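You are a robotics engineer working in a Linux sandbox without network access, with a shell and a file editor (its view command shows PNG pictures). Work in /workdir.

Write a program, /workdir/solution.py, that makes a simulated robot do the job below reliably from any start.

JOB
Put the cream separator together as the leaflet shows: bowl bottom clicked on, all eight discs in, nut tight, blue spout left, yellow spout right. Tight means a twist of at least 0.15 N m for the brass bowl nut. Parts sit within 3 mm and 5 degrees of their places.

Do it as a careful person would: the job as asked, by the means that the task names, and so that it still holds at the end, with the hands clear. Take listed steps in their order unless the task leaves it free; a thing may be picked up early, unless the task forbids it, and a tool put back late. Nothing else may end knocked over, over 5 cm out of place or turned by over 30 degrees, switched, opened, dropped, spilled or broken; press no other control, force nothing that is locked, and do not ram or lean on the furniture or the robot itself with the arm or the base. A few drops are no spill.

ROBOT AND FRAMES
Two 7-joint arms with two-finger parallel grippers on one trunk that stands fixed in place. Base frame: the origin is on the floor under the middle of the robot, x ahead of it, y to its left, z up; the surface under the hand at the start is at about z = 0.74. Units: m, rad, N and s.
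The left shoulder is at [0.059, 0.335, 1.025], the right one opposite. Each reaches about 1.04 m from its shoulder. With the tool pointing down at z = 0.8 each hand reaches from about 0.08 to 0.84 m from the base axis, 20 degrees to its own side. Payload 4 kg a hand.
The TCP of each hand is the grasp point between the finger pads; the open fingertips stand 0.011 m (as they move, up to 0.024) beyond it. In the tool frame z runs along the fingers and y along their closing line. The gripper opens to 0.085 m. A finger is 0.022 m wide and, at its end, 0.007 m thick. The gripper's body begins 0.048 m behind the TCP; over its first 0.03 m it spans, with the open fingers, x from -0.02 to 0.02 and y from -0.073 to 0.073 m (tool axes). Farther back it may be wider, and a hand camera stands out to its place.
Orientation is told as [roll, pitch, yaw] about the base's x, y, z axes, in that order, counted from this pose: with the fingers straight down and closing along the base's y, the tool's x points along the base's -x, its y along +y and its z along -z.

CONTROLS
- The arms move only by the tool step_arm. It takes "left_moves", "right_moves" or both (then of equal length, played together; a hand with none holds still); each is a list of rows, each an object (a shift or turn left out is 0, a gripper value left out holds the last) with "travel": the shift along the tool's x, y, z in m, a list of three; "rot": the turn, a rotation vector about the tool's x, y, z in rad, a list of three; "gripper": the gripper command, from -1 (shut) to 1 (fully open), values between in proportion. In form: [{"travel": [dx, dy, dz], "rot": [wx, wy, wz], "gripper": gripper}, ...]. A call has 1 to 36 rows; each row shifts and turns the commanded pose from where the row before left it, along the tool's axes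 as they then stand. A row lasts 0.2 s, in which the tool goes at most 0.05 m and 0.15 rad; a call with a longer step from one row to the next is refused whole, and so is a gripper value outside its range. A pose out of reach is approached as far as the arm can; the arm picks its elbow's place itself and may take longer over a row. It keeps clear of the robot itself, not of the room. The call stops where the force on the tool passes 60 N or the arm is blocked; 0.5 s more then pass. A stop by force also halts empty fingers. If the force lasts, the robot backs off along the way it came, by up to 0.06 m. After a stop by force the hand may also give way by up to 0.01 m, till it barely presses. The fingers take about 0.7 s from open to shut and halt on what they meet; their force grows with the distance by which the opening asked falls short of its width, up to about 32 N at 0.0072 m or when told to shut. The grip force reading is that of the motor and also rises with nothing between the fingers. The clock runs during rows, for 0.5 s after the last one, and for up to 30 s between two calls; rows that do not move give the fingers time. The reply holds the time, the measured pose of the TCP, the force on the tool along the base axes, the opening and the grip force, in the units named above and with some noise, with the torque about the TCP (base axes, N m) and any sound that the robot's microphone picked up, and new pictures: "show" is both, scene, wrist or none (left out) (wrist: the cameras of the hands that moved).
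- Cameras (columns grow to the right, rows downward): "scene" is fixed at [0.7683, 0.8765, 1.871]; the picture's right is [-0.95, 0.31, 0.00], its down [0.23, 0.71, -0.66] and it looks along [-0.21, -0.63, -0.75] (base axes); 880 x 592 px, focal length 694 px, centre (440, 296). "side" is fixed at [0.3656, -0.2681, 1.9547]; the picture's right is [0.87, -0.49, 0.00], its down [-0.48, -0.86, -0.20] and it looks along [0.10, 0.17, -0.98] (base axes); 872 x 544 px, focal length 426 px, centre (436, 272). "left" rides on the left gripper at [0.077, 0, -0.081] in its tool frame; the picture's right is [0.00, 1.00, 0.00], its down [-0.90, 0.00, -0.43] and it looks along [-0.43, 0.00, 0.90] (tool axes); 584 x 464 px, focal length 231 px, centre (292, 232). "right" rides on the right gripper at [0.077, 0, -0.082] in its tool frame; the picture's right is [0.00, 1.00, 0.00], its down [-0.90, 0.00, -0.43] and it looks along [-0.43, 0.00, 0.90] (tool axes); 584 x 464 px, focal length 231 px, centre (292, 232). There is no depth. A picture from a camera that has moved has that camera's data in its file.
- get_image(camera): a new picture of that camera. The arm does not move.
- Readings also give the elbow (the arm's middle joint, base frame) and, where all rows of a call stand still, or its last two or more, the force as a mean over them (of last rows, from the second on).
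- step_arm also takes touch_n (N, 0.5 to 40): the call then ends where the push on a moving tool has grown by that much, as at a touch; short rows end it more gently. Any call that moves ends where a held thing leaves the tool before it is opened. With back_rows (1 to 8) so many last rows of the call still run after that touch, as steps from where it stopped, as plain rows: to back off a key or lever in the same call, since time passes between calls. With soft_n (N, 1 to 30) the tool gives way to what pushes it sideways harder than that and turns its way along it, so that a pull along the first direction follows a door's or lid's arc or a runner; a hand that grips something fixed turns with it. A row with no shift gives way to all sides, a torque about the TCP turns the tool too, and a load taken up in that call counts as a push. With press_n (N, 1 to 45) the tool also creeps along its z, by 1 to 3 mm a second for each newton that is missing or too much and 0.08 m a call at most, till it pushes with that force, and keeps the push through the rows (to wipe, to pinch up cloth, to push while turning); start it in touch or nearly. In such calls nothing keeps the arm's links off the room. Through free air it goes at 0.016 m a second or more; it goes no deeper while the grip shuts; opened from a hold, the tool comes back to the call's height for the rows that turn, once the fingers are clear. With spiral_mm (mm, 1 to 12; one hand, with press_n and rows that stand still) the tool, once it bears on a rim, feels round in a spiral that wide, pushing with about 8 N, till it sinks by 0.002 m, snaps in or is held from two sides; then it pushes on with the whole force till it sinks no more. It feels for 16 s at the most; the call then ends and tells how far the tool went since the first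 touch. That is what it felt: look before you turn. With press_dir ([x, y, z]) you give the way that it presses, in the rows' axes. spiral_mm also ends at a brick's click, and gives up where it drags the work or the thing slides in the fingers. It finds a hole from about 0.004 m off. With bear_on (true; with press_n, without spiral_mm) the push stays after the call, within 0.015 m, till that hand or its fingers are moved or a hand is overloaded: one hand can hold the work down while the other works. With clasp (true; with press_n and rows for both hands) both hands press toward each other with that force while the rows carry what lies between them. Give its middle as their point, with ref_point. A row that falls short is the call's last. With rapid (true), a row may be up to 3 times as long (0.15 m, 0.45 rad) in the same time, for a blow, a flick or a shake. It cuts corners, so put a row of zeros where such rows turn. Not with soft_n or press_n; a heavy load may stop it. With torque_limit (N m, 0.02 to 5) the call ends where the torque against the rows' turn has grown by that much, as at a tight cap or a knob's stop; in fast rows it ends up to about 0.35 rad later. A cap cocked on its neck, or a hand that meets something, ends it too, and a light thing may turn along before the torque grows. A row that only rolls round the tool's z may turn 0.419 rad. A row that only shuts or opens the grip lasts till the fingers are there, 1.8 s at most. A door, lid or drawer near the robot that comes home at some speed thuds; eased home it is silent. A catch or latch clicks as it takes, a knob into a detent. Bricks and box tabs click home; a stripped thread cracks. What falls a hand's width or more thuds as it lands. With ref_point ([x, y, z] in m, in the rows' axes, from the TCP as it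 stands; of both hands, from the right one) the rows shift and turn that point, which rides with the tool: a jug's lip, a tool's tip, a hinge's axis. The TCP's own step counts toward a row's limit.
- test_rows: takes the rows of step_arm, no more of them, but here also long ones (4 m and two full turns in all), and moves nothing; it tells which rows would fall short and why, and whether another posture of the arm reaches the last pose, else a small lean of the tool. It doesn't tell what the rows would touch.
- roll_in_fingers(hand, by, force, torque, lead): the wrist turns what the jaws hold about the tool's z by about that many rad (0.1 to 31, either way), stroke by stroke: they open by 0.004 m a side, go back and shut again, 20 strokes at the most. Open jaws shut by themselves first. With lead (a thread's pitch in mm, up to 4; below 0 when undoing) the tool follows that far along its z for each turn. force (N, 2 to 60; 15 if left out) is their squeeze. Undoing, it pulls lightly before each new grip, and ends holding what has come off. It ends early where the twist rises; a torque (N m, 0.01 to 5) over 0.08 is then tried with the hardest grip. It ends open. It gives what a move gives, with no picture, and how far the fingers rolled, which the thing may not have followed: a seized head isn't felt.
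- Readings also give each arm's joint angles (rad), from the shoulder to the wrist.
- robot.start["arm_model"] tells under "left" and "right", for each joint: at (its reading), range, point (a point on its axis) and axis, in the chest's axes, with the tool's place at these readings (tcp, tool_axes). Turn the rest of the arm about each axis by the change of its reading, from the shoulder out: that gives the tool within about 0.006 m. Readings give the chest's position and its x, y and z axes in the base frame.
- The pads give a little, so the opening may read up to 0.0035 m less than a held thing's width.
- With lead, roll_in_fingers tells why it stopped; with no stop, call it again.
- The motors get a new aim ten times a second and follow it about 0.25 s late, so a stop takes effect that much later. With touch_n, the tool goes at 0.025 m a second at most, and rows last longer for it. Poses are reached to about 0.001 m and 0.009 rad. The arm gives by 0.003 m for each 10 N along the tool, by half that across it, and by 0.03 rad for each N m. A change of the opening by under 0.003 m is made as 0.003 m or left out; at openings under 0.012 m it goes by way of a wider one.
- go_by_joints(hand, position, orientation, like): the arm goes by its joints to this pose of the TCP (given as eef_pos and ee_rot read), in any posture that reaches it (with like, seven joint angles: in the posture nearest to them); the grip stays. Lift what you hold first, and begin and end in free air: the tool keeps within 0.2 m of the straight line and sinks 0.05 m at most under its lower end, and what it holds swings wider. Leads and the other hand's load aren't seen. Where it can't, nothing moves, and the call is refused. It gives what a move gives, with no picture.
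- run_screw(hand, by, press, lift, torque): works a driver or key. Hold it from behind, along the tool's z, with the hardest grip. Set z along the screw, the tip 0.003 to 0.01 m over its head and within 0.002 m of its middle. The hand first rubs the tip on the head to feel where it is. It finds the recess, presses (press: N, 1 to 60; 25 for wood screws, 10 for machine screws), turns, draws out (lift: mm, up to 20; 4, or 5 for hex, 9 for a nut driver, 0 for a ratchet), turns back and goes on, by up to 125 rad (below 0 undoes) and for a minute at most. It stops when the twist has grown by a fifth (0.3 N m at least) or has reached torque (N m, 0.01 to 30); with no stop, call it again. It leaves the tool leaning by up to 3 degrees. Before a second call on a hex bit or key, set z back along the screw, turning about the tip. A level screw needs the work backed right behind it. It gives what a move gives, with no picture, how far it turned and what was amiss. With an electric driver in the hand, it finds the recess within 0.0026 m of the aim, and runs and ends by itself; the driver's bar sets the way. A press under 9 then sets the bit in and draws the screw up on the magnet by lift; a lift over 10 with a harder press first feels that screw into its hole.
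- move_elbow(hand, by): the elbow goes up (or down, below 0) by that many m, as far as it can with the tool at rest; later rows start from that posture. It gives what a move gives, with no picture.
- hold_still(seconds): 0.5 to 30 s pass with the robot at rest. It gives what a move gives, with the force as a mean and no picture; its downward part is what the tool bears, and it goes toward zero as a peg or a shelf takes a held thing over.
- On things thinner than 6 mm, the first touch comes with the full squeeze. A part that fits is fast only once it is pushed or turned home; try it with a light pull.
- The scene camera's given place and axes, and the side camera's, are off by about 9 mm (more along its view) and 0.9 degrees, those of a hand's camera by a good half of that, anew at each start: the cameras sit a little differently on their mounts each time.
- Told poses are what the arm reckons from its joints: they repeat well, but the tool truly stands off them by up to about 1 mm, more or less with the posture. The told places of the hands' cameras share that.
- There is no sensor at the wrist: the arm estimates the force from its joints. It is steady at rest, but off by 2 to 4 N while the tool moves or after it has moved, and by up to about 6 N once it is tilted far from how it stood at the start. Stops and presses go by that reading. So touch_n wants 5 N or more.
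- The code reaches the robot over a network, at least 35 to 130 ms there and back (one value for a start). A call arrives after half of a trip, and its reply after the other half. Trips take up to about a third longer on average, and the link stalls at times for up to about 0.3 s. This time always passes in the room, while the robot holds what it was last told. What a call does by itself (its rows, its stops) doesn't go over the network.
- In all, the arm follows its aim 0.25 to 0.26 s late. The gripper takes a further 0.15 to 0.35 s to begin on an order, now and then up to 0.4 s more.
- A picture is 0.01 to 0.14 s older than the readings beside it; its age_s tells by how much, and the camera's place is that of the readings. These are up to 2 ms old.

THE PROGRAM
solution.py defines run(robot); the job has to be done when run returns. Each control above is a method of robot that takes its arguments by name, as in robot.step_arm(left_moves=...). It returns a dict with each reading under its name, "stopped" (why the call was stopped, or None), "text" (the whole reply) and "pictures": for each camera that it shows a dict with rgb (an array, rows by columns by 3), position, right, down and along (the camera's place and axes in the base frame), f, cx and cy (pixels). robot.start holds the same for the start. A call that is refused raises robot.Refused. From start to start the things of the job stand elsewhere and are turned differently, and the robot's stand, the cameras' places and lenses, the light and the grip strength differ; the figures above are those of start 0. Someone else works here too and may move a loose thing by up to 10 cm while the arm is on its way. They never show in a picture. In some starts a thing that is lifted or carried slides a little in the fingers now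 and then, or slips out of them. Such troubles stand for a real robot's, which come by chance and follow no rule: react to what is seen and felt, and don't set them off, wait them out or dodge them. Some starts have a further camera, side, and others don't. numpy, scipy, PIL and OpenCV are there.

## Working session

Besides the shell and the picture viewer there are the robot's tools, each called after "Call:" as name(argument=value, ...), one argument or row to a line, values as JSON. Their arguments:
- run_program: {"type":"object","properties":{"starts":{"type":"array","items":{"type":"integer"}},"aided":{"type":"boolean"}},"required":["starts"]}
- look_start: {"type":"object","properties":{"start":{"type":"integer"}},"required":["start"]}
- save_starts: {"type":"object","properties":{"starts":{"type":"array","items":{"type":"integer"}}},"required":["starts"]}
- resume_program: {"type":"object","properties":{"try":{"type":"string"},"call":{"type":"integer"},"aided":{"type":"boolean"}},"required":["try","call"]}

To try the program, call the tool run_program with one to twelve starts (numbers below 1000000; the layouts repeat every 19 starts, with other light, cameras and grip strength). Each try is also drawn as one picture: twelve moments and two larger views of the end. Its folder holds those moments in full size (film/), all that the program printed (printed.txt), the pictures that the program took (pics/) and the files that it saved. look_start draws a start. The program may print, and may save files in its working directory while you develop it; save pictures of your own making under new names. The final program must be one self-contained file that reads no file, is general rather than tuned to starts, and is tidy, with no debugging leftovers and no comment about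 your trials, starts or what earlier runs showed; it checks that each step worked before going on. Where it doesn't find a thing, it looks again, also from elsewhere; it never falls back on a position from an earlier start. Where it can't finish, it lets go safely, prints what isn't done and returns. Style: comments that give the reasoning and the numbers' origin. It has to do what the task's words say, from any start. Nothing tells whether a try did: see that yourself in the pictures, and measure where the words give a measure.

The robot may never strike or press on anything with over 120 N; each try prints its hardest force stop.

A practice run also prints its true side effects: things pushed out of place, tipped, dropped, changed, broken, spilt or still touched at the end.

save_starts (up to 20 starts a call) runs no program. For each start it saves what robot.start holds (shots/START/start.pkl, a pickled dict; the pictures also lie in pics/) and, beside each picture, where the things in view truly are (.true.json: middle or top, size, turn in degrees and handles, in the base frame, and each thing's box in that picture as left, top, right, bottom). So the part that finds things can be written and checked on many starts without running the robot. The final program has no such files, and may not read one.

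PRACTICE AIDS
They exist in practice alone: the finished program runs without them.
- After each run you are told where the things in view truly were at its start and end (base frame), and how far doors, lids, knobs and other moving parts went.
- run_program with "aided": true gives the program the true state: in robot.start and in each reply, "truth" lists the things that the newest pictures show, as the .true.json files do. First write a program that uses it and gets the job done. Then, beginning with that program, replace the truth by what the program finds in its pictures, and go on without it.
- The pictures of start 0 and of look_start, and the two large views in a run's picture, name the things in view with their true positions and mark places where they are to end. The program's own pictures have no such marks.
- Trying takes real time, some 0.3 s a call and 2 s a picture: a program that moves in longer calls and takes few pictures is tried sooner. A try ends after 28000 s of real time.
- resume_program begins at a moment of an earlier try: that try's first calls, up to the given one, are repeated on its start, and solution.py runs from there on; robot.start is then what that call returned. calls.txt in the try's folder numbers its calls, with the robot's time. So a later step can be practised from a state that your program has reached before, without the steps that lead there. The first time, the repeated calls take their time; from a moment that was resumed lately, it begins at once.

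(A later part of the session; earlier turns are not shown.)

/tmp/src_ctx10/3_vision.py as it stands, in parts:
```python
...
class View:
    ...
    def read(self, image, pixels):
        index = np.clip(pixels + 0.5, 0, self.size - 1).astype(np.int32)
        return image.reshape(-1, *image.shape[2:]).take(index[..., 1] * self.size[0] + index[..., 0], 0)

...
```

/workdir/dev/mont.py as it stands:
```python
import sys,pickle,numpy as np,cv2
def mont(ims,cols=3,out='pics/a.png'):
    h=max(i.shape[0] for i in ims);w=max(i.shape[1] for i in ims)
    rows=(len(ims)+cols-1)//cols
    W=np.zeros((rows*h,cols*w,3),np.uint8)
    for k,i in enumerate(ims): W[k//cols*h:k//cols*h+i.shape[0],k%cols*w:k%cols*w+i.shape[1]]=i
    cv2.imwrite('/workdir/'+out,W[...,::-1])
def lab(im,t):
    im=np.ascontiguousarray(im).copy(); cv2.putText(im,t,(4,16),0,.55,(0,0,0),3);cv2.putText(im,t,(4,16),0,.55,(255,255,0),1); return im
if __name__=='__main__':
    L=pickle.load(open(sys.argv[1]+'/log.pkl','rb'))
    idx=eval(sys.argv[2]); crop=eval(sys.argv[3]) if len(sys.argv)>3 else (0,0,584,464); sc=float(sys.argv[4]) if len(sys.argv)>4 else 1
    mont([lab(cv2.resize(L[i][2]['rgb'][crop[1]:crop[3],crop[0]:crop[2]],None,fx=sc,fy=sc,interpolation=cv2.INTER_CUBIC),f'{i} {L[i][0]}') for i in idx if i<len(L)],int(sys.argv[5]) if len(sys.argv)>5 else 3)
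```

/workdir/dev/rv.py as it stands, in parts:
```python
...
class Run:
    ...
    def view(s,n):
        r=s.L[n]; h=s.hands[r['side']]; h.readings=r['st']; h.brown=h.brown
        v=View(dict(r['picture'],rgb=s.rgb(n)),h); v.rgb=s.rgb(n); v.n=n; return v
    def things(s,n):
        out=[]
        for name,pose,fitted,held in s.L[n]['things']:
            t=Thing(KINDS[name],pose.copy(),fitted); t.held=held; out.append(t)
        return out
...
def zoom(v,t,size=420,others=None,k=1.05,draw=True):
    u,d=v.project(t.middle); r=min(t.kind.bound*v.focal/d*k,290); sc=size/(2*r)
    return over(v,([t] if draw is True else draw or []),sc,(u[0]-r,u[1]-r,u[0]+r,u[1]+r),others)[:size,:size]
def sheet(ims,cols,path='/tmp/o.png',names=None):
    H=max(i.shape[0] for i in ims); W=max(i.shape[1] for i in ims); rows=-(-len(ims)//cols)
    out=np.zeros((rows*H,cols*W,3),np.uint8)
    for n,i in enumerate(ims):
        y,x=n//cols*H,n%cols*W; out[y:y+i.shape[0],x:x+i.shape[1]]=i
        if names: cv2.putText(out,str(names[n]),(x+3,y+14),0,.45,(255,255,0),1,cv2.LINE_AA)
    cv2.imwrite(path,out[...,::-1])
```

Call:
run_program(
  starts=[95,96,97,98,99,100,101,102,103,104],
  aided=true,
)

```text
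start 95: the program ran to its end; ended at 315 s after 182 calls; force stops 1, the hardest at 60 N; side effects: sep bottom is still touched; picture: runs/029_start95/film.png
truly, at the start (base frame, m): red rubber ring middle [0.745, 0.288, 0.742], turned -81.0 degrees; separator disc middle [0.444, -0.046, 0.753], turned 99.0 degrees; separator disc middle [0.454, 0.143, 0.753], turned -173.0 degrees; separator disc middle [0.426, 0.234, 0.753], turned -94.0 degrees; separator disc middle [0.494, 0.368, 0.753], turned 121.0 degrees; separator disc middle [0.542, -0.039, 0.753], turned -163.0 degrees; separator disc middle [0.54, 0.102, 0.753], turned -94.0 degrees; separator disc middle [0.523, 0.232, 0.753], turned -7.0 degrees; separator disc middle [0.619, 0.344, 0.753], turned -34.0 degrees; white top disc middle [0.772, 0.171, 0.758], turned -125.0 degrees; separator bowl hood middle [0.648, 0.144, 0.784], turned -91.0 degrees; blue skim spout middle [0.467, -0.339, 0.786], turned -112.0 degrees; yellow cream spout middle [0.504, -0.588, 0.756], turned -107.0 degrees; white float chamber middle [0.806, -0.314, 0.76], turned -18.0 degrees; red float middle [0.76, -0.12, 0.75], turned -51.0 degrees; steel milk tank middle [0.676, -0.552, 0.773], turned 87.0 degrees
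truly, at the end (base frame, m): red rubber ring middle [0.638, -0.13, 0.818], turned -113.0 degrees; separator disc middle [0.444, -0.046, 0.753], turned 99.0 degrees; separator disc middle [0.454, 0.143, 0.753], turned -173.0 degrees; separator disc middle [0.426, 0.234, 0.753], turned -94.0 degrees; separator disc middle [0.494, 0.368, 0.753], turned 121.0 degrees; separator disc middle [0.638, -0.13, 0.83], turned -156.0 degrees; separator disc middle [0.54, 0.102, 0.753], turned -94.0 degrees; separator disc middle [0.523, 0.232, 0.753], turned -7.0 degrees; separator disc middle [0.619, 0.344, 0.753], turned -34.0 degrees; white top disc middle [0.772, 0.171, 0.758], turned -125.0 degrees; separator bowl hood middle [0.648, 0.144, 0.784], turned -91.0 degrees; blue skim spout middle [0.467, -0.339, 0.786], turned -112.0 degrees; yellow cream spout middle [0.504, -0.588, 0.756], turned -107.0 degrees; white float chamber middle [0.806, -0.314, 0.76], turned -18.0 degrees; red float middle [0.76, -0.12, 0.75], turned -51.0 degrees; steel milk tank middle [0.676, -0.552, 0.773], turned 87.0 degrees
asured one
disc: stopped in row 4 (left hand): the arm was blocked; the commanded pose is now the measured one
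disc: stopped in row 4 (left hand): the arm was blocked; the commanded pose is now the measured one
disc: stopped in row 4 (left hand): the arm was blocked; the commanded pose is now the measured one
disc: stopped in row 4 (left hand): the arm was blocked; the commanded pose is now the measured one
disc: stopped in row 4 (left hand): the arm was blocked; the commanded pose is now the measured one
disc: stopped in row 4 (left hand): the arm was blocked; the commanded pose is now the measured one
disc: stopped in row 4 (left hand): the arm was blocked; the commanded pose is now the measured one
disc: stopped in row 4 (left hand): the arm was blocked; the commanded pose is now the measured one
disc: stopped in row 4 (left hand): the arm was blocked; the commanded pose is now the measured one
disc: stopped in row 4 (left hand): the arm was blocked; the commanded pose is now the measured one
disc: stopped in row 4 (left hand): the arm was blocked; the commanded pose is now the measured one
disc: stopped in row 4 (left hand): the arm was blocked; the commanded pose is now the measured one
disc: stopped in row 4 (left hand): the arm was blocked; the commanded pose is now the measured one
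disc: stopped in row 4 (left hand): the arm was blocked; the commanded pose is now the measured one
disc: stopped in row 4 (left hand): the arm was blocked; the commanded pose is now the measured one
disc: stopped in row 4 (left hand): the arm was blocked; the commanded pose is now the measured one
disc: stopped in row 4 (left hand): the arm was blocked; the commanded pose is now the measured one
disc: stopped in row 4 (left hand): the arm was blocked; the commanded pose is now the measured one
disc: stopped in row 4 (left hand): the arm was blocked; the commanded pose is now the measured one
disc: stopped in row 4 (left hand): the arm was blocked; the commanded pose is now the measured one
disc: stopped in row 4 (left hand): the arm was blocked; the commanded pose is now the measured one
disc: the left arm fell short
disc: stopped in row 3 (left hand): the arm was blocked; the commanded pose is now the measured one
disc: the left arm fell short
disc: stopped in row 3 (left hand): the arm was blocked; the commanded pose is now the measured one
Gave up: the disc couldn't be put in. Not done: disc, disc, disc
The left hand stays where it is: no clear way for the left hand

start 96: the program ran to its end; ended at 736 s after 431 calls; force stops 0; side effects: none; picture: runs/029_start96/film.png
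truly, at the start (base frame, m): red rubber ring middle [0.52, 0.374, 0.742], turned 166.0 degrees; separator disc middle [0.39, -0.07, 0.753], turned -86.0 degrees; separator disc middle [0.417, 0.018, 0.753], turned -77.0 degrees; separator disc middle [0.391, 0.144, 0.753], turned -2.0 degrees; separator disc middle [0.398, 0.256, 0.753], turned -158.0 degrees; separator disc middle [0.51, -0.015, 0.753], turned -92.0 degrees; separator disc middle [0.514, 0.096, 0.753], turned -93.0 degrees; separator disc middle [0.505, 0.181, 0.753], turned -90.0 degrees; separator disc middle [0.503, 0.263, 0.753], turned -90.0 degrees; white top disc middle [0.633, 0.123, 0.758], turned -89.0 degrees; separator bowl hood middle [0.704, 0.245, 0.784], turned 95.0 degrees; blue skim spout middle [0.439, -0.368, 0.786], turned -86.0 degrees; yellow cream spout middle [0.454, -0.577, 0.756], turned -48.0 degrees; white float chamber middle [0.731, -0.245, 0.76], turned -73.0 degrees; red float middle [0.578, -0.32, 0.75], turned -68.0 degrees; steel milk tank middle [0.703, -0.47, 0.773], turned -145.0 degrees
truly, at the end (base frame, m): red rubber ring middle [0.588, -0.13, 0.817], turned 152.0 degrees; separator disc middle [0.588, -0.13, 0.836], turned -97.0 degrees; separator disc middle [0.588, -0.13, 0.842], turned -67.0 degrees; separator disc middle [0.391, 0.144, 0.753], turned -2.0 degrees; separator disc middle [0.398, 0.256, 0.753], turned -158.0 degrees; separator disc middle [0.588, -0.129, 0.83], turned -124.0 degrees; separator disc middle [0.514, 0.096, 0.753], turned -93.0 degrees; separator disc middle [0.505, 0.181, 0.753], turned -90.0 degrees; separator disc middle [0.503, 0.263, 0.753], turned -90.0 degrees; white top disc middle [0.633, 0.123, 0.758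], turned -89.0 degrees; separator bowl hood middle [0.704, 0.245, 0.784], turned 95.0 degrees; blue skim spout middle [0.439, -0.368, 0.786], turned -86.0 degrees; yellow cream spout middle [0.454, -0.577, 0.756], turned -48.0 degrees; white float chamber middle [0.731, -0.245, 0.76], turned -73.0 degrees; red float middle [0.578, -0.32, 0.75], turned -68.0 degrees; steel milk tank middle [0.703, -0.47, 0.773], turned -145.0 degrees
disc: stopped in row 2 (left hand): the held thing left the tool; the commanded pose is now the measured one
disc: the disc isn't seen to have reached its seat
The separator is put together.

start 97: the program ran to its end; ended at 528 s after 332 calls; force stops 0; side effects: none; picture: runs/029_start97/film.png
truly, at the start (base frame, m): red rubber ring middle [0.779, 0.324, 0.742], turned 161.0 degrees; separator disc middle [0.456, 0.047, 0.753], turned -137.0 degrees; separator disc middle [0.463, 0.138, 0.753], turned -90.0 degrees; separator disc middle [0.472, 0.216, 0.753], turned -96.0 degrees; separator disc middle [0.448, 0.357, 0.753], turned -112.0 degrees; separator disc middle [0.585, 0.057, 0.753], turned -91.0 degrees; separator disc middle [0.553, 0.152, 0.753], turned -91.0 degrees; separator disc middle [0.555, 0.231, 0.753], turned -90.0 degrees; separator disc middle [0.547, 0.341, 0.753], turned -97.0 degrees; white top disc middle [0.739, 0.11, 0.758], turned 173.0 degrees; separator bowl hood middle [0.64, 0.201, 0.784], turned -89.0 degrees; blue skim spout middle [0.482, -0.262, 0.786], turned -82.0 degrees; yellow cream spout middle [0.524, -0.555, 0.756], turned -137.0 degrees; white float chamber middle [0.854, -0.166, 0.76], turned 19.0 degrees; red float middle [0.684, -0.194, 0.75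], turned 99.0 degrees; steel milk tank middle [0.759, -0.427, 0.773], turned 155.0 degrees
truly, at the end (base frame, m): red rubber ring middle [0.637, -0.079, 0.817], turned 119.0 degrees; separator disc middle [0.638, -0.08, 0.836], turned -168.0 degrees; separator disc middle [0.463, 0.138, 0.753], turned -90.0 degrees; separator disc middle [0.472, 0.216, 0.753], turned -96.0 degrees; separator disc middle [0.448, 0.357, 0.753], turned -112.0 degrees; separator disc middle [0.638, -0.08, 0.83], turned -96.0 degrees; separator disc middle [0.638, -0.08, 0.842], turned -91.0 degrees; separator disc middle [0.555, 0.231, 0.753], turned -90.0 degrees; separator disc middle [0.547, 0.341, 0.753], turned -97.0 degrees; white top disc middle [0.739, 0.11, 0.758], turned 173.0 degrees; separator bowl hood middle [0.64, 0.201, 0.784], turned -89.0 degrees; blue skim spout middle [0.482, -0.262, 0.786], turned -82.0 degrees; yellow cream spout middle [0.524, -0.555, 0.756], turned -137.0 degrees; white float chamber middle [0.854, -0.166, 0.76], turned 19.0 degrees; red float middle [0.684, -0.194, 0.75], turned 99.0 degrees; steel milk tank middle [0.759, -0.427, 0.773], turned 155.0 degrees
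The separator is put together.

start 98: the program ran to its end; ended at 561 s after 330 calls; force stops 0; side effects: none; picture: runs/029_start98/film.png
truly, at the start (base frame, m): red rubber ring middle [0.681, 0.457, 0.748], turned -86.0 degrees; separator disc middle [0.454, 0.115, 0.753], turned -58.0 degrees; separator disc middle [0.454, 0.216, 0.753], turned 122.0 degrees; separator disc middle [0.446, 0.348, 0.753], turned -88.0 degrees; separator disc middle [0.441, 0.444, 0.753], turned -133.0 degrees; separator disc middle [0.566, 0.141, 0.753], turned -130.0 degrees; separator disc middle [0.562, 0.24, 0.753], turned -80.0 degrees; separator disc middle [0.565, 0.34, 0.753], turned -79.0 degrees; separator disc middle [0.553, 0.473, 0.753], turned -51.0 degrees; white top disc middle [0.773, 0.256, 0.758], turned -5.0 degrees; separator bowl hood middle [0.672, 0.273, 0.784], turned -66.0 degrees; blue skim spout middle [0.488, -0.188, 0.786], turned -80.0 degrees; yellow cream spout middle [0.567, -0.351, 0.756], turned 22.0 degrees; white float chamber middle [0.729, -0.17, 0.76], turned -171.0 degrees; red float middle [0.78, -0.006, 0.75], turned -122.0 degrees; steel milk tank middle [0.876, -0.356, 0.773], turned 166.0 degrees
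truly, at the end (base frame, m): red rubber ring middle [0.638, 0.02, 0.817], turned -97.0 degrees; separator disc middle [0.638, 0.019, 0.836], turned -57.0 degrees; separator disc middle [0.454, 0.216, 0.753], turned 122.0 degrees; separator disc middle [0.446, 0.348, 0.753], turned -88.0 degrees; separator disc middle [0.441, 0.444, 0.753], turned -133.0 degrees; separator disc middle [0.638, 0.019, 0.83], turned -144.0 degrees; separator disc middle [0.638, 0.02, 0.842], turned -95.0 degrees; separator disc middle [0.565, 0.34, 0.753], turned -79.0 degrees; separator disc middle [0.553, 0.473, 0.753], turned -51.0 degrees; white top disc middle [0.773, 0.256, 0.758], turned -5.0 degrees; separator bowl hood middle [0.672, 0.273, 0.784], turned -66.0 degrees; blue skim spout middle [0.488, -0.188, 0.786], turned -80.0 degrees; yellow cream spout middle [0.567, -0.351, 0.756], turned 22.0 degrees; white float chamber middle [0.729, -0.17, 0.76], turned -171.0 degrees; red float middle [0.78, -0.006, 0.75], turned -122.0 degrees; steel milk tank middle [0.876, -0.356, 0.773], turned 166.0 degrees
The separator is put together.

start 99: the program ran to its end; ended at 590 s after 358 calls; force stops 0; side effects: none; picture: runs/029_start99/film.png
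truly, at the start (base frame, m): red rubber ring middle [0.628, 0.366, 0.742], turned -131.0 degrees; separator disc middle [0.364, 0.092, 0.753], turned 4.0 degrees; separator disc middle [0.369, 0.202, 0.753], turned -92.0 degrees; separator disc middle [0.344, 0.291, 0.753], turned -93.0 degrees; separator disc middle [0.342, 0.398, 0.753], turned -89.0 degrees; separator disc middle [0.467, 0.081, 0.753], turned -138.0 degrees; separator disc middle [0.463, 0.189, 0.753], turned -95.0 degrees; separator disc middle [0.463, 0.294, 0.753], turned -95.0 degrees; separator disc middle [0.486, 0.431, 0.753], turned -88.0 degrees; white top disc middle [0.671, 0.202, 0.758], turned 163.0 degrees; separator bowl hood middle [0.561, 0.203, 0.784], turned 97.0 degrees; blue skim spout middle [0.415, -0.191, 0.786], turned -2.0 degrees; yellow cream spout middle [0.434, -0.477, 0.756], turned -158.0 degrees; white float chamber middle [0.729, -0.186, 0.76], turned -85.0 degrees; red float middle [0.592, -0.182, 0.75], turned -80.0 degrees; steel milk tank middle [0.623, -0.409, 0.773], turned 90.0 degrees
truly, at the end (base frame, m): red rubber ring middle [0.538, -0.03, 0.817], turned -169.0 degrees; separator disc middle [0.538, -0.031, 0.836], turned 9.0 degrees; separator disc middle [0.369, 0.202, 0.753], turned -92.0 degrees; separator disc middle [0.344, 0.291, 0.753], turned -93.0 degrees; separator disc middle [0.342, 0.398, 0.753], turned -89.0 degrees; separator disc middle [0.538, -0.029, 0.83], turned -139.0 degrees; separator disc middle [0.537, -0.03, 0.842], turned -155.0 degrees; separator disc middle [0.463, 0.294, 0.753], turned -95.0 degrees; separator disc middle [0.486, 0.431, 0.753], turned -88.0 degrees; white top disc middle [0.671, 0.202, 0.758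], turned 163.0 degrees; separator bowl hood middle [0.561, 0.203, 0.784], turned 97.0 degrees; blue skim spout middle [0.415, -0.191, 0.786], turned -2.0 degrees; yellow cream spout middle [0.434, -0.477, 0.756], turned -158.0 degrees; white float chamber middle [0.729, -0.186, 0.76], turned -85.0 degrees; red float middle [0.592, -0.182, 0.75], turned -80.0 degrees; steel milk tank middle [0.623, -0.409, 0.773], turned 90.0 degrees
The separator is put together.

start 100: the program ran to its end; ended at 575 s after 356 calls; force stops 0; side effects: none; picture: runs/029_start100/film.png
truly, at the start (base frame, m): red rubber ring middle [0.695, 0.303, 0.742], turned 74.0 degrees; separator disc middle [0.374, 0.039, 0.753], turned -92.0 degrees; separator disc middle [0.388, 0.128, 0.753], turned -85.0 degrees; separator disc middle [0.401, 0.242, 0.753], turned -92.0 degrees; separator disc middle [0.447, 0.421, 0.753], turned -126.0 degrees; separator disc middle [0.519, 0.054, 0.753], turned -14.0 degrees; separator disc middle [0.487, 0.149, 0.753], turned -89.0 degrees; separator disc middle [0.505, 0.231, 0.753], turned -90.0 degrees; separator disc middle [0.49, 0.319, 0.753], turned -59.0 degrees; white top disc middle [0.71, 0.122, 0.758], turned -41.0 degrees; separator bowl hood middle [0.593, 0.185, 0.784], turned -90.0 degrees; blue skim spout middle [0.427, -0.235, 0.786], turned -96.0 degrees; yellow cream spout middle [0.504, -0.533, 0.756], turned 95.0 degrees; white float chamber middle [0.811, -0.192, 0.76], turned -139.0 degrees; red float middle [0.631, -0.231, 0.75], turned -137.0 degrees; steel milk tank middle [0.694, -0.466, 0.773], turned 38.0 degrees
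truly, at the end (base frame, m): red rubber ring middle [0.588, -0.08, 0.817], turned 32.0 degrees; separator disc middle [0.588, -0.08, 0.836], turned -88.0 degrees; separator disc middle [0.388, 0.128, 0.753], turned -85.0 degrees; separator disc middle [0.401, 0.242, 0.753], turned -92.0 degrees; separator disc middle [0.447, 0.421, 0.753], turned -126.0 degrees; separator disc middle [0.588, -0.079, 0.83], turned -10.0 degrees; separator disc middle [0.588, -0.08, 0.842], turned -89.0 degrees; separator disc middle [0.505, 0.231, 0.753], turned -90.0 degrees; separator disc middle [0.49, 0.319, 0.753], turned -59.0 degrees; white top disc middle [0.71, 0.122, 0.758], turned -41.0 degrees; separator bowl hood middle [0.593, 0.185, 0.784], turned -90.0 degrees; blue skim spout middle [0.427, -0.235, 0.786], turned -96.0 degrees; yellow cream spout middle [0.504, -0.533, 0.756], turned 95.0 degrees; white float chamber middle [0.811, -0.192, 0.76], turned -139.0 degrees; red float middle [0.631, -0.231, 0.75], turned -137.0 degrees; steel milk tank middle [0.694, -0.466, 0.773], turned 38.0 degrees
disc: stopped in row 5 (left hand): the held thing left the tool; the commanded pose is now the measured one
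The separator is put together.

start 101: the program ran to its end; ended at 504 s after 302 calls; force stops 0; side effects: none; picture: runs/029_start101/film.png
truly, at the start (base frame, m): red rubber ring middle [0.507, 0.478, 0.742], turned -77.0 degrees; separator disc middle [0.259, 0.1, 0.753], turned 23.0 degrees; separator disc middle [0.302, 0.19, 0.753], turned -87.0 degrees; separator disc middle [0.307, 0.293, 0.753], turned -96.0 degrees; separator disc middle [0.314, 0.424, 0.753], turned 82.0 degrees; separator disc middle [0.361, 0.046, 0.753], turned -90.0 degrees; separator disc middle [0.389, 0.178, 0.753], turned -113.0 degrees; separator disc middle [0.39, 0.289, 0.753], turned -90.0 degrees; separator disc middle [0.405, 0.374, 0.753], turned -90.0 degrees; white top disc middle [0.578, 0.236, 0.758], turned -86.0 degrees; separator bowl hood middle [0.493, 0.235, 0.784], turned -90.0 degrees; blue skim spout middle [0.364, -0.244, 0.786], turned 70.0 degrees; yellow cream spout middle [0.388, -0.501, 0.756], turned 76.0 degrees; white float chamber middle [0.613, -0.207, 0.76], turned 116.0 degrees; red float middle [0.674, -0.051, 0.75], turned 120.0 degrees; steel milk tank middle [0.587, -0.447, 0.773], turned 57.0 degrees
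truly, at the end (base frame, m): red rubber ring middle [0.488, -0.031, 0.817], turned -105.0 degrees; separator disc middle [0.487, -0.03, 0.842], turned 23.0 degrees; separator disc middle [0.302, 0.19, 0.753], turned -87.0 degrees; separator disc middle [0.307, 0.293, 0.753], turned -96.0 degrees; separator disc middle [0.314, 0.424, 0.753], turned 82.0 degrees; separator disc middle [0.489, -0.03, 0.83], turned -126.0 degrees; separator disc middle [0.489, -0.03, 0.836], turned -172.0 degrees; separator disc middle [0.39, 0.289, 0.753], turned -90.0 degrees; separator disc middle [0.405, 0.374, 0.753], turned -90.0 degrees; white top disc middle [0.578, 0.236, 0.758], turned -86.0 degrees; separator bowl hood middle [0.493, 0.235, 0.784], turned -90.0 degrees; blue skim spout middle [0.364, -0.244, 0.786], turned 70.0 degrees; yellow cream spout middle [0.388, -0.501, 0.756], turned 76.0 degrees; white float chamber middle [0.613, -0.207, 0.76], turned 116.0 degrees; red float middle [0.674, -0.051, 0.75], turned 120.0 degrees; steel milk tank middle [0.587, -0.447, 0.773], turned 57.0 degrees
The separator is put together.

start 102: the program ran to its end; ended at 578 s after 350 calls; force stops 0; side effects: none; picture: runs/029_start102/film.png
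truly, at the start (base frame, m): red rubber ring middle [0.617, 0.407, 0.742], turned -137.0 degrees; separator disc middle [0.363, 0.085, 0.753], turned 93.0 degrees; separator disc middle [0.367, 0.181, 0.753], turned -97.0 degrees; separator disc middle [0.362, 0.293, 0.753], turned -98.0 degrees; separator disc middle [0.353, 0.391, 0.753], turned 19.0 degrees; separator disc middle [0.45, 0.086, 0.753], turned -89.0 degrees; separator disc middle [0.46, 0.191, 0.753], turned -87.0 degrees; separator disc middle [0.455, 0.291, 0.753], turned -92.0 degrees; separator disc middle [0.445, 0.426, 0.753], turned -80.0 degrees; white top disc middle [0.677, 0.249, 0.758], turned 86.0 degrees; separator bowl hood middle [0.555, 0.241, 0.784], turned -95.0 degrees; blue skim spout middle [0.394, -0.2, 0.786], turned 107.0 degrees; yellow cream spout middle [0.425, -0.444, 0.756], turned 22.0 degrees; white float chamber middle [0.768, -0.032, 0.76], turned 126.0 degrees; red float middle [0.545, -0.152, 0.75], turned -67.0 degrees; steel milk tank middle [0.661, -0.312, 0.773], turned 10.0 degrees
truly, at the end (base frame, m): red rubber ring middle [0.538, -0.03, 0.817], turned 166.0 degrees; separator disc middle [0.538, -0.03, 0.836], turned 98.0 degrees; separator disc middle [0.367, 0.181, 0.753], turned -97.0 degrees; separator disc middle [0.362, 0.293, 0.753], turned -98.0 degrees; separator disc middle [0.353, 0.391, 0.753], turned 19.0 degrees; separator disc middle [0.538, -0.031, 0.83], turned -100.0 degrees; separator disc middle [0.538, -0.031, 0.842], turned -147.0 degrees; separator disc middle [0.455, 0.291, 0.753], turned -92.0 degrees; separator disc middle [0.445, 0.426, 0.753], turned -80.0 degrees; white top disc middle [0.677, 0.249, 0.758], turned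 86.0 degrees; separator bowl hood middle [0.555, 0.241, 0.784], turned -95.0 degrees; blue skim spout middle [0.394, -0.2, 0.786], turned 107.0 degrees; yellow cream spout middle [0.425, -0.444, 0.756], turned 22.0 degrees; white float chamber middle [0.768, -0.032, 0.76], turned 126.0 degrees; red float middle [0.545, -0.152, 0.75], turned -67.0 degrees; steel milk tank middle [0.661, -0.312, 0.773], turned 10.0 degrees
disc: not where it was: disc
The separator is put together.

start 103: the program ran to its end; ended at 603 s after 354 calls; force stops 0; side effects: none; picture: runs/029_start103/film.png
truly, at the start (base frame, m): red rubber ring middle [0.546, 0.29, 0.745], turned 3.0 degrees; separator disc middle [0.364, 0.038, 0.753], turned -114.0 degrees; separator disc middle [0.367, 0.144, 0.753], turned -88.0 degrees; separator disc middle [0.373, 0.23, 0.753], turned -90.0 degrees; separator disc middle [0.372, 0.316, 0.753], turned -96.0 degrees; separator disc middle [0.463, 0.039, 0.753], turned -84.0 degrees; separator disc middle [0.456, 0.144, 0.753], turned -89.0 degrees; separator disc middle [0.456, 0.272, 0.753], turned -95.0 degrees; separator disc middle [0.523, 0.464, 0.753], turned 33.0 degrees; white top disc middle [0.604, 0.174, 0.758], turned -79.0 degrees; separator bowl hood middle [0.655, 0.334, 0.784], turned -149.0 degrees; blue skim spout middle [0.394, -0.282, 0.786], turned -79.0 degrees; yellow cream spout middle [0.405, -0.498, 0.756], turned -125.0 degrees; white float chamber middle [0.654, -0.18, 0.76], turned 92.0 degrees; red float middle [0.539, -0.313, 0.75], turned -168.0 degrees; steel milk tank middle [0.642, -0.461, 0.773], turned -117.0 degrees
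truly, at the end (base frame, m): red rubber ring middle [0.539, -0.081, 0.817], turned 30.0 degrees; separator disc middle [0.538, -0.08, 0.836], turned -113.0 degrees; separator disc middle [0.367, 0.144, 0.753], turned -88.0 degrees; separator disc middle [0.373, 0.23, 0.753], turned -90.0 degrees; separator disc middle [0.372, 0.316, 0.753], turned -96.0 degrees; separator disc middle [0.539, -0.08, 0.83], turned -84.0 degrees; separator disc middle [0.538, -0.081, 0.842], turned -90.0 degrees; separator disc middle [0.456, 0.272, 0.753], turned -95.0 degrees; separator disc middle [0.523, 0.464, 0.753], turned 33.0 degrees; white top disc middle [0.604, 0.174, 0.758], turned -79.0 degrees; separator bowl hood middle [0.655, 0.334, 0.784], turned -149.0 degrees; blue skim spout middle [0.394, -0.282, 0.786], turned -79.0 degrees; yellow cream spout middle [0.405, -0.498, 0.756], turned -125.0 degrees; white float chamber middle [0.654, -0.18, 0.76], turned 92.0 degrees; red float middle [0.539, -0.313, 0.75], turned -168.0 degrees; steel milk tank middle [0.642, -0.461, 0.773], turned -117.0 degrees
disc: the disc isn't seen in the fingers
disc: the fingers shut to 0 mm, which isn't the disc
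disc: not where it was: disc
The separator is put together.

start 104: the program ran to its end; ended at 468 s after 288 calls; force stops 0; side effects: none; picture: runs/029_start104/film.png
truly, at the start (base frame, m): red rubber ring middle [0.692, 0.381, 0.742], turned 15.0 degrees; separator disc middle [0.474, 0.017, 0.753], turned 17.0 degrees; separator disc middle [0.409, 0.114, 0.753], turned -52.0 degrees; separator disc middle [0.401, 0.228, 0.753], turned -108.0 degrees; separator disc middle [0.413, 0.324, 0.753], turned -90.0 degrees; separator disc middle [0.599, 0.097, 0.753], turned -108.0 degrees; separator disc middle [0.501, 0.128, 0.753], turned -94.0 degrees; separator disc middle [0.494, 0.225, 0.753], turned -90.0 degrees; separator disc middle [0.496, 0.31, 0.753], turned -91.0 degrees; white top disc middle [0.717, 0.198, 0.758], turned -34.0 degrees; separator bowl hood middle [0.444, 0.417, 0.784], turned 18.0 degrees; blue skim spout middle [0.456, -0.255, 0.786], turned -84.0 degrees; yellow cream spout middle [0.488, -0.46, 0.756], turned 36.0 degrees; white float chamber middle [0.635, -0.265, 0.76], turned 7.0 degrees; red float middle [0.697, -0.15, 0.75], turned -14.0 degrees; steel milk tank middle [0.699, -0.538, 0.773], turned -167.0 degrees
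truly, at the end (base frame, m): red rubber ring middle [0.588, -0.08, 0.817], turned -32.0 degrees; separator disc middle [0.588, -0.081, 0.83], turned 38.0 degrees; separator disc middle [0.409, 0.114, 0.753], turned -52.0 degrees; separator disc middle [0.401, 0.228, 0.753], turned -108.0 degrees; separator disc middle [0.413, 0.324, 0.753], turned -90.0 degrees; separator disc middle [0.587, -0.08, 0.836], turned -97.0 degrees; separator disc middle [0.587, -0.08, 0.842], turned -94.0 degrees; separator disc middle [0.494, 0.225, 0.753], turned -90.0 degrees; separator disc middle [0.496, 0.31, 0.753], turned -91.0 degrees; white top disc middle [0.717, 0.198, 0.758], turned -34.0 degrees; separator bowl hood middle [0.444, 0.417, 0.784], turned 18.0 degrees; blue skim spout middle [0.456, -0.255, 0.786], turned -84.0 degrees; yellow cream spout middle [0.488, -0.46, 0.756], turned 36.0 degrees; white float chamber middle [0.635, -0.265, 0.76], turned 7.0 degrees; red float middle [0.697, -0.15, 0.75], turned -14.0 degrees; steel milk tank middle [0.699, -0.538, 0.773], turned -167.0 degrees
The separator is put together.
```

```bash
cd /workdir; cat /tmp/b.out; for d in runs/029*; do echo "== $d"; grep "RESULT\|SPOIL\|RESEAT\|stir\|HANG\|SPIRAL" $d/dev.txt | sed 's/^\[[0-9|]*\] *//' | awk '/^RESULT/{printf "%s %s%s; ",$2,$3,$4} /^SPOIL/{printf "| "} /^SPIRAL/{printf "SPIRAL "} /^stir/{printf "stir "}END{print ""}'; done; sed -n 28,75p runs/029_start95/dev.txt | cut -c1-210
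```

```text
top disc 116 c4:35>0 c4:35>0 c4:20>0 c4:20>0 c4:20>0 c4:20>0 c4:20>0 c4:35>0
hood 117 c3:90>90 c3:90>90 c3:90>90 c3:90>90 c3:90>90 c3:90>90 c3:90>90 c3:90>90
hood 90 c2:0>0 c2:0>0 c1:seat c1:seat c1:seat c1:seat c3:seat c2:0>0
nut 90 c4:27>0 c4:27>0 c2:0>0 c2:0>0 c2:0>0 c2:0>0 c4:27>0 c4:27>0
blue spout 82 - - - - - - - -
blue spout 82 - - - - - - - -
float chamber 90 - - - - - - - -
float 150 c6:57>0 c5:57>0 c5:57>0 c5:57>0 c5:57>0 c5:57>0 c5:57>0 c5:57>0
plug 85 c2:seat c1:seat c1:seat c2:seat c2:seat c2:seat c3:seat c1:seat
== runs/029_start100
stir done (0,0.83); | stir mended (7,0.831); done (0,0.83); | stir mended (7,0.831); done (0,0.83); | stir mended (4,0.831); done (0,0.83); 
== runs/029_start101
stir done (0,0.83); | stir mended (4,0.831); done (0,0.83); | done (0,0.83); | done (0,0.83); 
== runs/029_start102
stir stir mended (0,0.83); done (0,0.83); | done (0,0.83); | stir mended (5,0.831); done (0,0.83); | done (0,0.83); 
== runs/029_start103
stir done (0,0.83); | done (0,0.83); | done (5,0.831); | stir mended (5,0.831); done (0,0.83); 
== runs/029_start104
stir stir mended (0,0.83); done (0,0.83); | done (0,0.83); | done (0,0.83); | done (0,0.83); 
== runs/029_start95
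stir done (0,0.83); | 
== runs/029_start96
stir stir stir mended (5,0.831); stir mended (5,0.831); done (0,0.83); | stir mended (7,0.831); stir mended (5,0.831); stir mended (0,0.83); done (0,0.83); | done (0,0.83); | stir mended (7,0.831); stir mended (4,0.831); done (0,0.83); 
== runs/029_start97
stir done (0,0.83); | done (0,0.83); | stir mended (7,0.831); done (0,0.83); | stir mended (5,0.831); done (0,0.83); 
== runs/029_start98
stir done (0,0.83); | stir mended (7,0.831); done (0,0.83); | stir mended (5,0.831); stir mended (0,0.83); done (0,0.83); | stir mended (4,0.831); done (0,0.83); 
== runs/029_start99
stir done (0,0.83); | stir mended (4,0.831); done (0,0.83); | stir mended (7,0.831); stir mended (0,0.83); done (0,0.83); | stir mended (8,0.832); done (0,0.83); 
[199|800] DISC left c1.0 (0.539,-0.036,0.788 f-45 l33) (0.634,-0.127,0.865 f-30 l33)  seat
[204|814]   inspect v30 0.72 err [ 0.3  1.1 -0. ] tilt 0.0/0 
[221|873]   fingers 0.48 v32 err [ 0.5  0.6 -0.9] tilt 0.4/0 op 24.1 chg [ 0.7 -1.2  0.5] 0.7
[221|875]   held left c0.9 (0.539,-0.035,0.823 f-44 l33) (0.634,-0.127,0.865 f-44 l32)  seat
[224|891]   fingers 0.42 v33 err [ 0.6  0.9 -0.2] tilt 0.3/1 op 24.1 chg [-0.1  0.   0.1] 0.2
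[224|891]   host 0.64 moved [-0.1  0. ] at [ 638.  -129.7]
[231|930]   lower TOUCH [-0.3  0.2 97.5] [ 2.3  0.9 -0.8]
[234|950]   lower  [ 0.1 -0.3 81.6] [3.1 3.7 0.5]
[242|998]   stir 5.1 [-0.1 -0.3 76.6] z 865.3 op 24.1 [ 1.8  2.  -0.6]
[242|1000]   fingers 0.45 v34 err [ 0.7  1.1 -0.7] tilt 0.5/1 op 24.1 chg [ 0.3 -0.7  0.1] 0.7
[247|1023]   host 0.81 moved [0.2 0.8] at [ 638.2 -128.9]
[247|1024]   check1 0.71 v35 off [-0.6 -1.  -0.5] axis [-0.6 -1. ] tilt 0.5  seat err [ 0.2  2.1 -0. ] tilt 0.0/0
[250|1034]   host 0.82 moved [-0.   0.1] at [ 638.2 -128.8]
[250|1035]   check2 0.78 v36 off [-0.9 -1.2 -0.7] axis [-0.9 -1.2] tilt 0.5  seat err [ 0.2  2.2 -0. ] tilt 0.0/0
[250|1035]   HANG False err [ 0.2  2.2 -0. ] tilt 0.0/0
[250|1035] RESULT done (0, 0.83)
[250|1035] SPOIL
[262|1096]      ['stopped in row 1 (left hand): the held thing left the tool; the commanded pose is now the measured one']
[262|1096] !! disc: stopped in row 1 (left hand): the held thing left the tool; the commanded pose is now the measured one
[264|1118]      ['stopped in row 4 (left hand): the arm was blocked; the commanded pose is now the measured one']
[264|1118] !! disc: stopped in row 4 (left hand): the arm was blocked; the commanded pose is now the measured one
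[266|1142]      ['stopped in row 4 (left hand): the arm was blocked; the commanded pose is now the measured one']
[266|1142] !! disc: stopped in row 4 (left hand): the arm was blocked; the commanded pose is now the measured one
[268|1165]      ['stopped in row 4 (left hand): the arm was blocked; the commanded pose is now the measured one']
[268|1165] !! disc: stopped in row 4 (left hand): the arm was blocked; the commanded pose is now the measured one
[270|1191]      ['stopped in row 4 (left hand): the arm was blocked; the commanded pose is now the measured one']
[270|1191] !! disc: stopped in row 4 (left hand): the arm was blocked; the commanded pose is now the measured one
[272|1214]      ['stopped in row 4 (left hand): the arm was blocked; the commanded pose is now the measured one']
[272|1214] !! disc: stopped in row 4 (left hand): the arm was blocked; the commanded pose is now the measured one
[273|1238]      ['stopped in row 4 (left hand): the arm was blocked; the commanded pose is now the measured one']
[273|1238] !! disc: stopped in row 4 (left hand): the arm was blocked; the commanded pose is now the measured one
[275|1260]      ['stopped in row 4 (left hand): the arm was blocked; the commanded pose is now the measured one']
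[275|1260] !! disc: stopped in row 4 (left hand): the arm was blocked; the commanded pose is now the measured one
[277|1278]      ['stopped in row 4 (left hand): the arm was blocked; the commanded pose is now the measured one']
[277|1278] !! disc: stopped in row 4 (left hand): the arm was blocked; the commanded pose is now the measured one
[279|1299]      ['stopped in row 4 (left hand): the arm was blocked; the commanded pose is now the measured one']
[279|1299] !! disc: stopped in row 4 (left hand): the arm was blocked; the commanded pose is now the measured one
[281|1321]      ['stopped in row 4 (left hand): the arm was blocked; the commanded pose is now the measured one']
[281|1321] !! disc: stopped in row 4 (left hand): the arm was blocked; the commanded pose is now the measured one
[283|1340]      ['stopped in row 4 (left hand): the arm was blocked; the commanded pose is now the measured one']
[283|1340] !! disc: stopped in row 4 (left hand): the arm was blocked; the commanded pose is now the measured one
[285|1359]      ['stopped in row 4 (left hand): the arm was blocked; the commanded pose is now the measured one']
[285|1359] !! disc: stopped in row 4 (left hand): the arm was blocked; the commanded pose is now the measured one
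[286|1374]      ['stopped in row 4 (left hand): the arm was blocked; the commanded pose is now the measured one']
[286|1374] !! disc: stopped in row 4 (left hand): the arm was blocked; the commanded pose is now the measured one
[288|1393]      ['stopped in row 4 (left hand): the arm was blocked; the commanded pose is now the measured one']
[288|1393] !! disc: stopped in row 4 (left hand): the arm was blocked; the commanded pose is now the measured one
[290|1408]      ['stopped in row 4 (left hand): the arm was blocked; the commanded pose is now the measured one']
```

View /workdir/runs/029_start95/film.png

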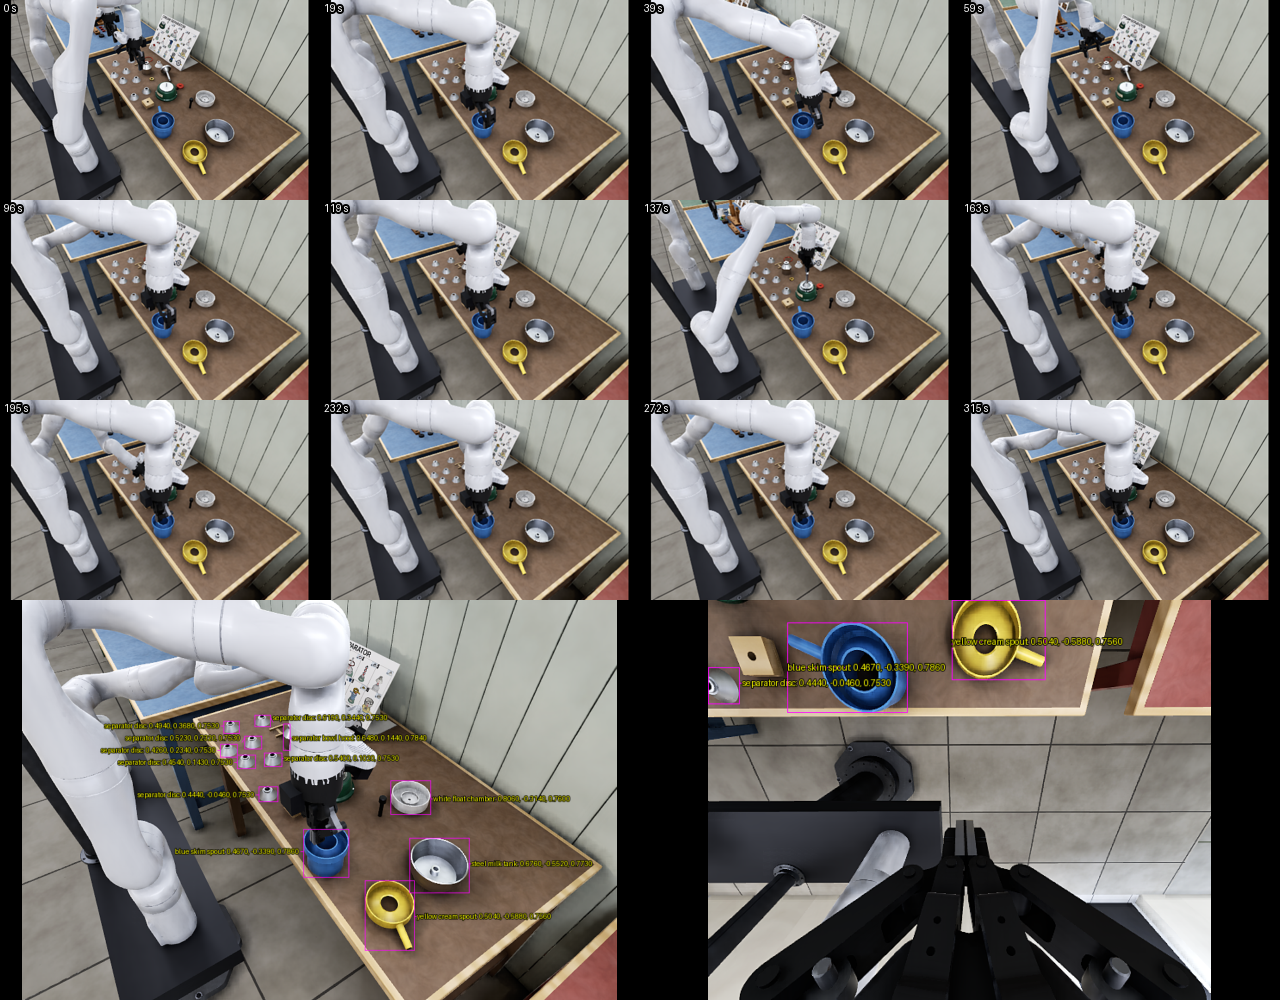

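```bash
cd /workdir; grep -n -B12 -A22 "!! disc: stopped" runs/029_start96/dev.txt | cut -c1-175 | sed 's/^[0-9]*.//' ; echo; grep -B6 -A14 "isn't seen in the fingers" runs/029_start103/dev.txt | cut -c1-175
```

```text
[194|745]   fingers 0.78 v26 err [-0.4  0.1 -0. ] tilt 0.6/0 op 4.0 chg [-0.3  0.  -0.1] 0.3
[194|745]   host 0.00 moved [0. 0.] at [ 587.  -129.2]
[205|788]   lower  [ 0.2 -0.  87.4] [-1.   0.8 -0.2]
[205|792]   fingers 0.73 v27 err [-0.6  0.2 -0.1] tilt 0.5/0 op 4.0 chg [-0.2  0.   0. ] 0.2
[205|792]   host 0.59 moved [ 0.2 -1.1] at [ 587.2 -130.3]
[209|808]   lower  [ 0.7  0.1 78.3] [0.  2.  4.2]
[209|810]   fingers 0.71 v28 err [-0.3  0.5 -0.4] tilt 0.8/1 op 4.0 chg [-0.8  0.2 -0.1] 0.9
[216|835]   check1 0.85 v29 off [-0.   0.1  0.5] axis [-0.   0.1] tilt 0.6  seat err [-0.8 -0.3  0.5] tilt 0.0/0
[220|848]   check2 0.89 v30 off [0.1 0.5 0.2] axis [0.1 0.5] tilt 1.2  seat err [-0.8 -0.3  0.5] tilt 0.0/0
[225|860] DISC left c1.0 (0.506,-0.011,0.788 f-45 l33) (0.583,-0.128,0.865 f-30 l33)  seat
[232|885]   inspect v32 0.62 err [-1.1  1.3  0. ] tilt 0.0/0 
[249|939]      ['stopped in row 2 (left hand): the held thing left the tool; the commanded pose is now the measured one']
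[249|939] !! disc: stopped in row 2 (left hand): the held thing left the tool; the commanded pose is now the measured one
[265|987]   FOUND [('disc', array([520.1, -20.8, 753. ]), 0, False)]
[270|1002] DISC left c1.0 (0.517,-0.018,0.788 f-45 l33) (0.583,-0.128,0.865 f-30 l33)  seat
[278|1031]   inspect v37 0.38 err [-0.8  0.5  0. ] tilt 0.0/0 
[294|1090]   fingers 0.46 v39 err [ 0.9  1.2 -4.3] tilt 5.5/1 op 24.0 chg [-0.3 -2.   5.3] 6.6
[294|1093]   held left c0.9 (0.517,-0.017,0.823 f-44 l32) (0.582,-0.123,0.869 f-46 l35)  seat
[297|1112]   fingers 0.47 v40 err [ 0.1  0.6 -5.2] tilt 0.5/6 op 24.0 chg [ 0.1 -0.  -0.1] 0.6
[297|1113]   host 0.71 moved [-0.4  0.4] at [ 586.7 -129.9]
[307|1176]   lower  [ 0.5 -0.2 81.2] [3.8 0.1 3. ]
[315|1229]   stir 4.7 [ 0.5 -0.5 76.6] z 869.0 op 24.0 [3.6 0.3 0.6]
[315|1231]   fingers 0.61 v41 err [0.7 0.1 2. ] tilt 3.0/6 op 24.0 chg [ 4.3  0.1 -5.1] 3.0
[315|1231] !! disc: the disc isn't seen to have reached its seat
[319|1259]   held left c0.9 (0.582,-0.123,0.981 f-46 l35) (0.582,-0.123,0.869 f-46 l35)  seat
[321|1266]   fingers 0.45 v42 err [-0.   0.2 -5.2] tilt 0.9/5 op 24.0 chg [ 0.   0.1 -0. ] 0.7
[321|1266]   host 0.68 moved [-0.1 -0. ] at [ 586.7 -129.9]
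[328|1309]   lower TOUCH [  1.1  -0.1 100.4] [ 2.5 -0.7  2. ]
[331|1333]   lower  [ 0.9 -0.3 82.2] [ 3.8 -1.7  4.1]
[339|1374]   stir 5.6 [ 0.9 -0.4 75.6] z 867.0 op 24.0 [ 6.3 -2.9  1.4]
[339|1376]   fingers 0.47 v43 err [-0.   0.6 -4.4] tilt 0.7/5 op 24.0 chg [ 0.3  0.1 -0.1] 0.5
[346|1397]   host 0.78 moved [1.7 1.5] at [ 588.4 -128.5]
[346|1397]   check1 0.63 v44 off [-0.6 -0.7  0.3] axis [-0.6 -0.7] tilt 1.7  seat err [ 1.4  2.5 -1. ] tilt 0.0/5
[348|1405]   host 0.80 moved [-0.8 -0. ] at [ 587.6 -128.5]
[348|1405]   check2 0.69 v45 off [-0.3 -0.5  1.1] axis [-0.3 -0.5] tilt 1.5  seat err [ 0.6  2.5 -1. ] tilt 0.0/5

[208|793]   check2 0.88 v30 off [-0.3 -0.7  0.6] axis [-0.3 -0.7] tilt 0.7  seat err [0.5 0.4 0.5] tilt 0.0/0
[229|849]   UNFOLD right [-0.4  0.   0.2  1.7 -0.   1.5  0.6]
[229|851] DISC right c1.0 (0.461,0.035,0.788 f59 l33) (0.533,-0.082,0.865 f14 l32)  seat
[233|862]   inspect v31 0.66 err [-0.3 -0.4 -0. ] tilt 0.0/0 
[247|914]   UNSEEN 0.09 v33 err [-2.  -2.4 -0.9] tilt 0.4/0 op 24.3 chg [0. 0. 0.] 0.0
[252|934]   lower  [-74.7 118.9  -0.2] [-1.   1.2  1. ]
[255|943] !! disc: the disc isn't seen in the fingers
[267|987]   FOUND [('disc', array([463.7,  40.2, 753. ]), 0, False)]
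[272|1006] DISC right c1.0 (0.461,0.036,0.788 f59 l33) (0.533,-0.082,0.865 f14 l32)  seat
[281|1037]   inspect v37 0.32 err [-0.4 -0.1 -0. ] tilt 0.0/0 
[299|1091]   UNFOLD right [-0.8  0.  -0.2  1.6  0.   1.5  0.6]
[315|1146] !! disc: the fingers shut to 0 mm, which isn't the disc
[316|1154] DISC right c1.0 (0.461,0.036,0.788 f59 l33) (0.533,-0.082,0.865 f14 l32)  seat
[329|1198] !! disc: not where it was: disc
[347|1249]   FOUND [('disc', array([557.7,  58.7, 753. ]), 0, False)]
[347|1254] DISC left c1.0 (0.553,0.060,0.788 f-14 l32) (0.534,-0.078,0.865 f-30 l33)  seat
[356|1277]   inspect v45 0.22 err [-0.2 -0.2 -0. ] tilt 0.0/0 
[375|1329]   fingers 0.50 v47 err [ 0.4  0.2 -0.8] tilt 0.4/0 op 23.9 chg [ 0.5 -0.2  0.3] 0.3
[375|1331]   held left c1.0 (0.554,0.060,0.823 f-14 l32) (0.533,-0.078,0.865 f-29 l32)  seat
[379|1344]   fingers 0.40 v48 err [ 0.2  0.1 -0.5] tilt 0.3/0 op 23.9 chg [0.  0.2 0.1] 0.2
[379|1344]   host 0.65 moved [0.3 0.6] at [537.8 -79.9]
```

```bash
cd /workdir; cat > /tmp/a.py <<'E'
exec(open('dev/rv.py').read())
ims=[];names=[]
for run,ns in (('029*103',(33,47)),('029*96',(39,40))):
    R=Run(run)
    for n in ns:
        v=R.view(n); th=R.things(n); h=[t for t in th if t.held][0]
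        ims.append(zoom(v,h,380,others=th,k=1.6)); names.append(run+' %d'%n)
sheet(ims,2,names=names)
E
python3 /tmp/a.py
```

```text
(no output)
```

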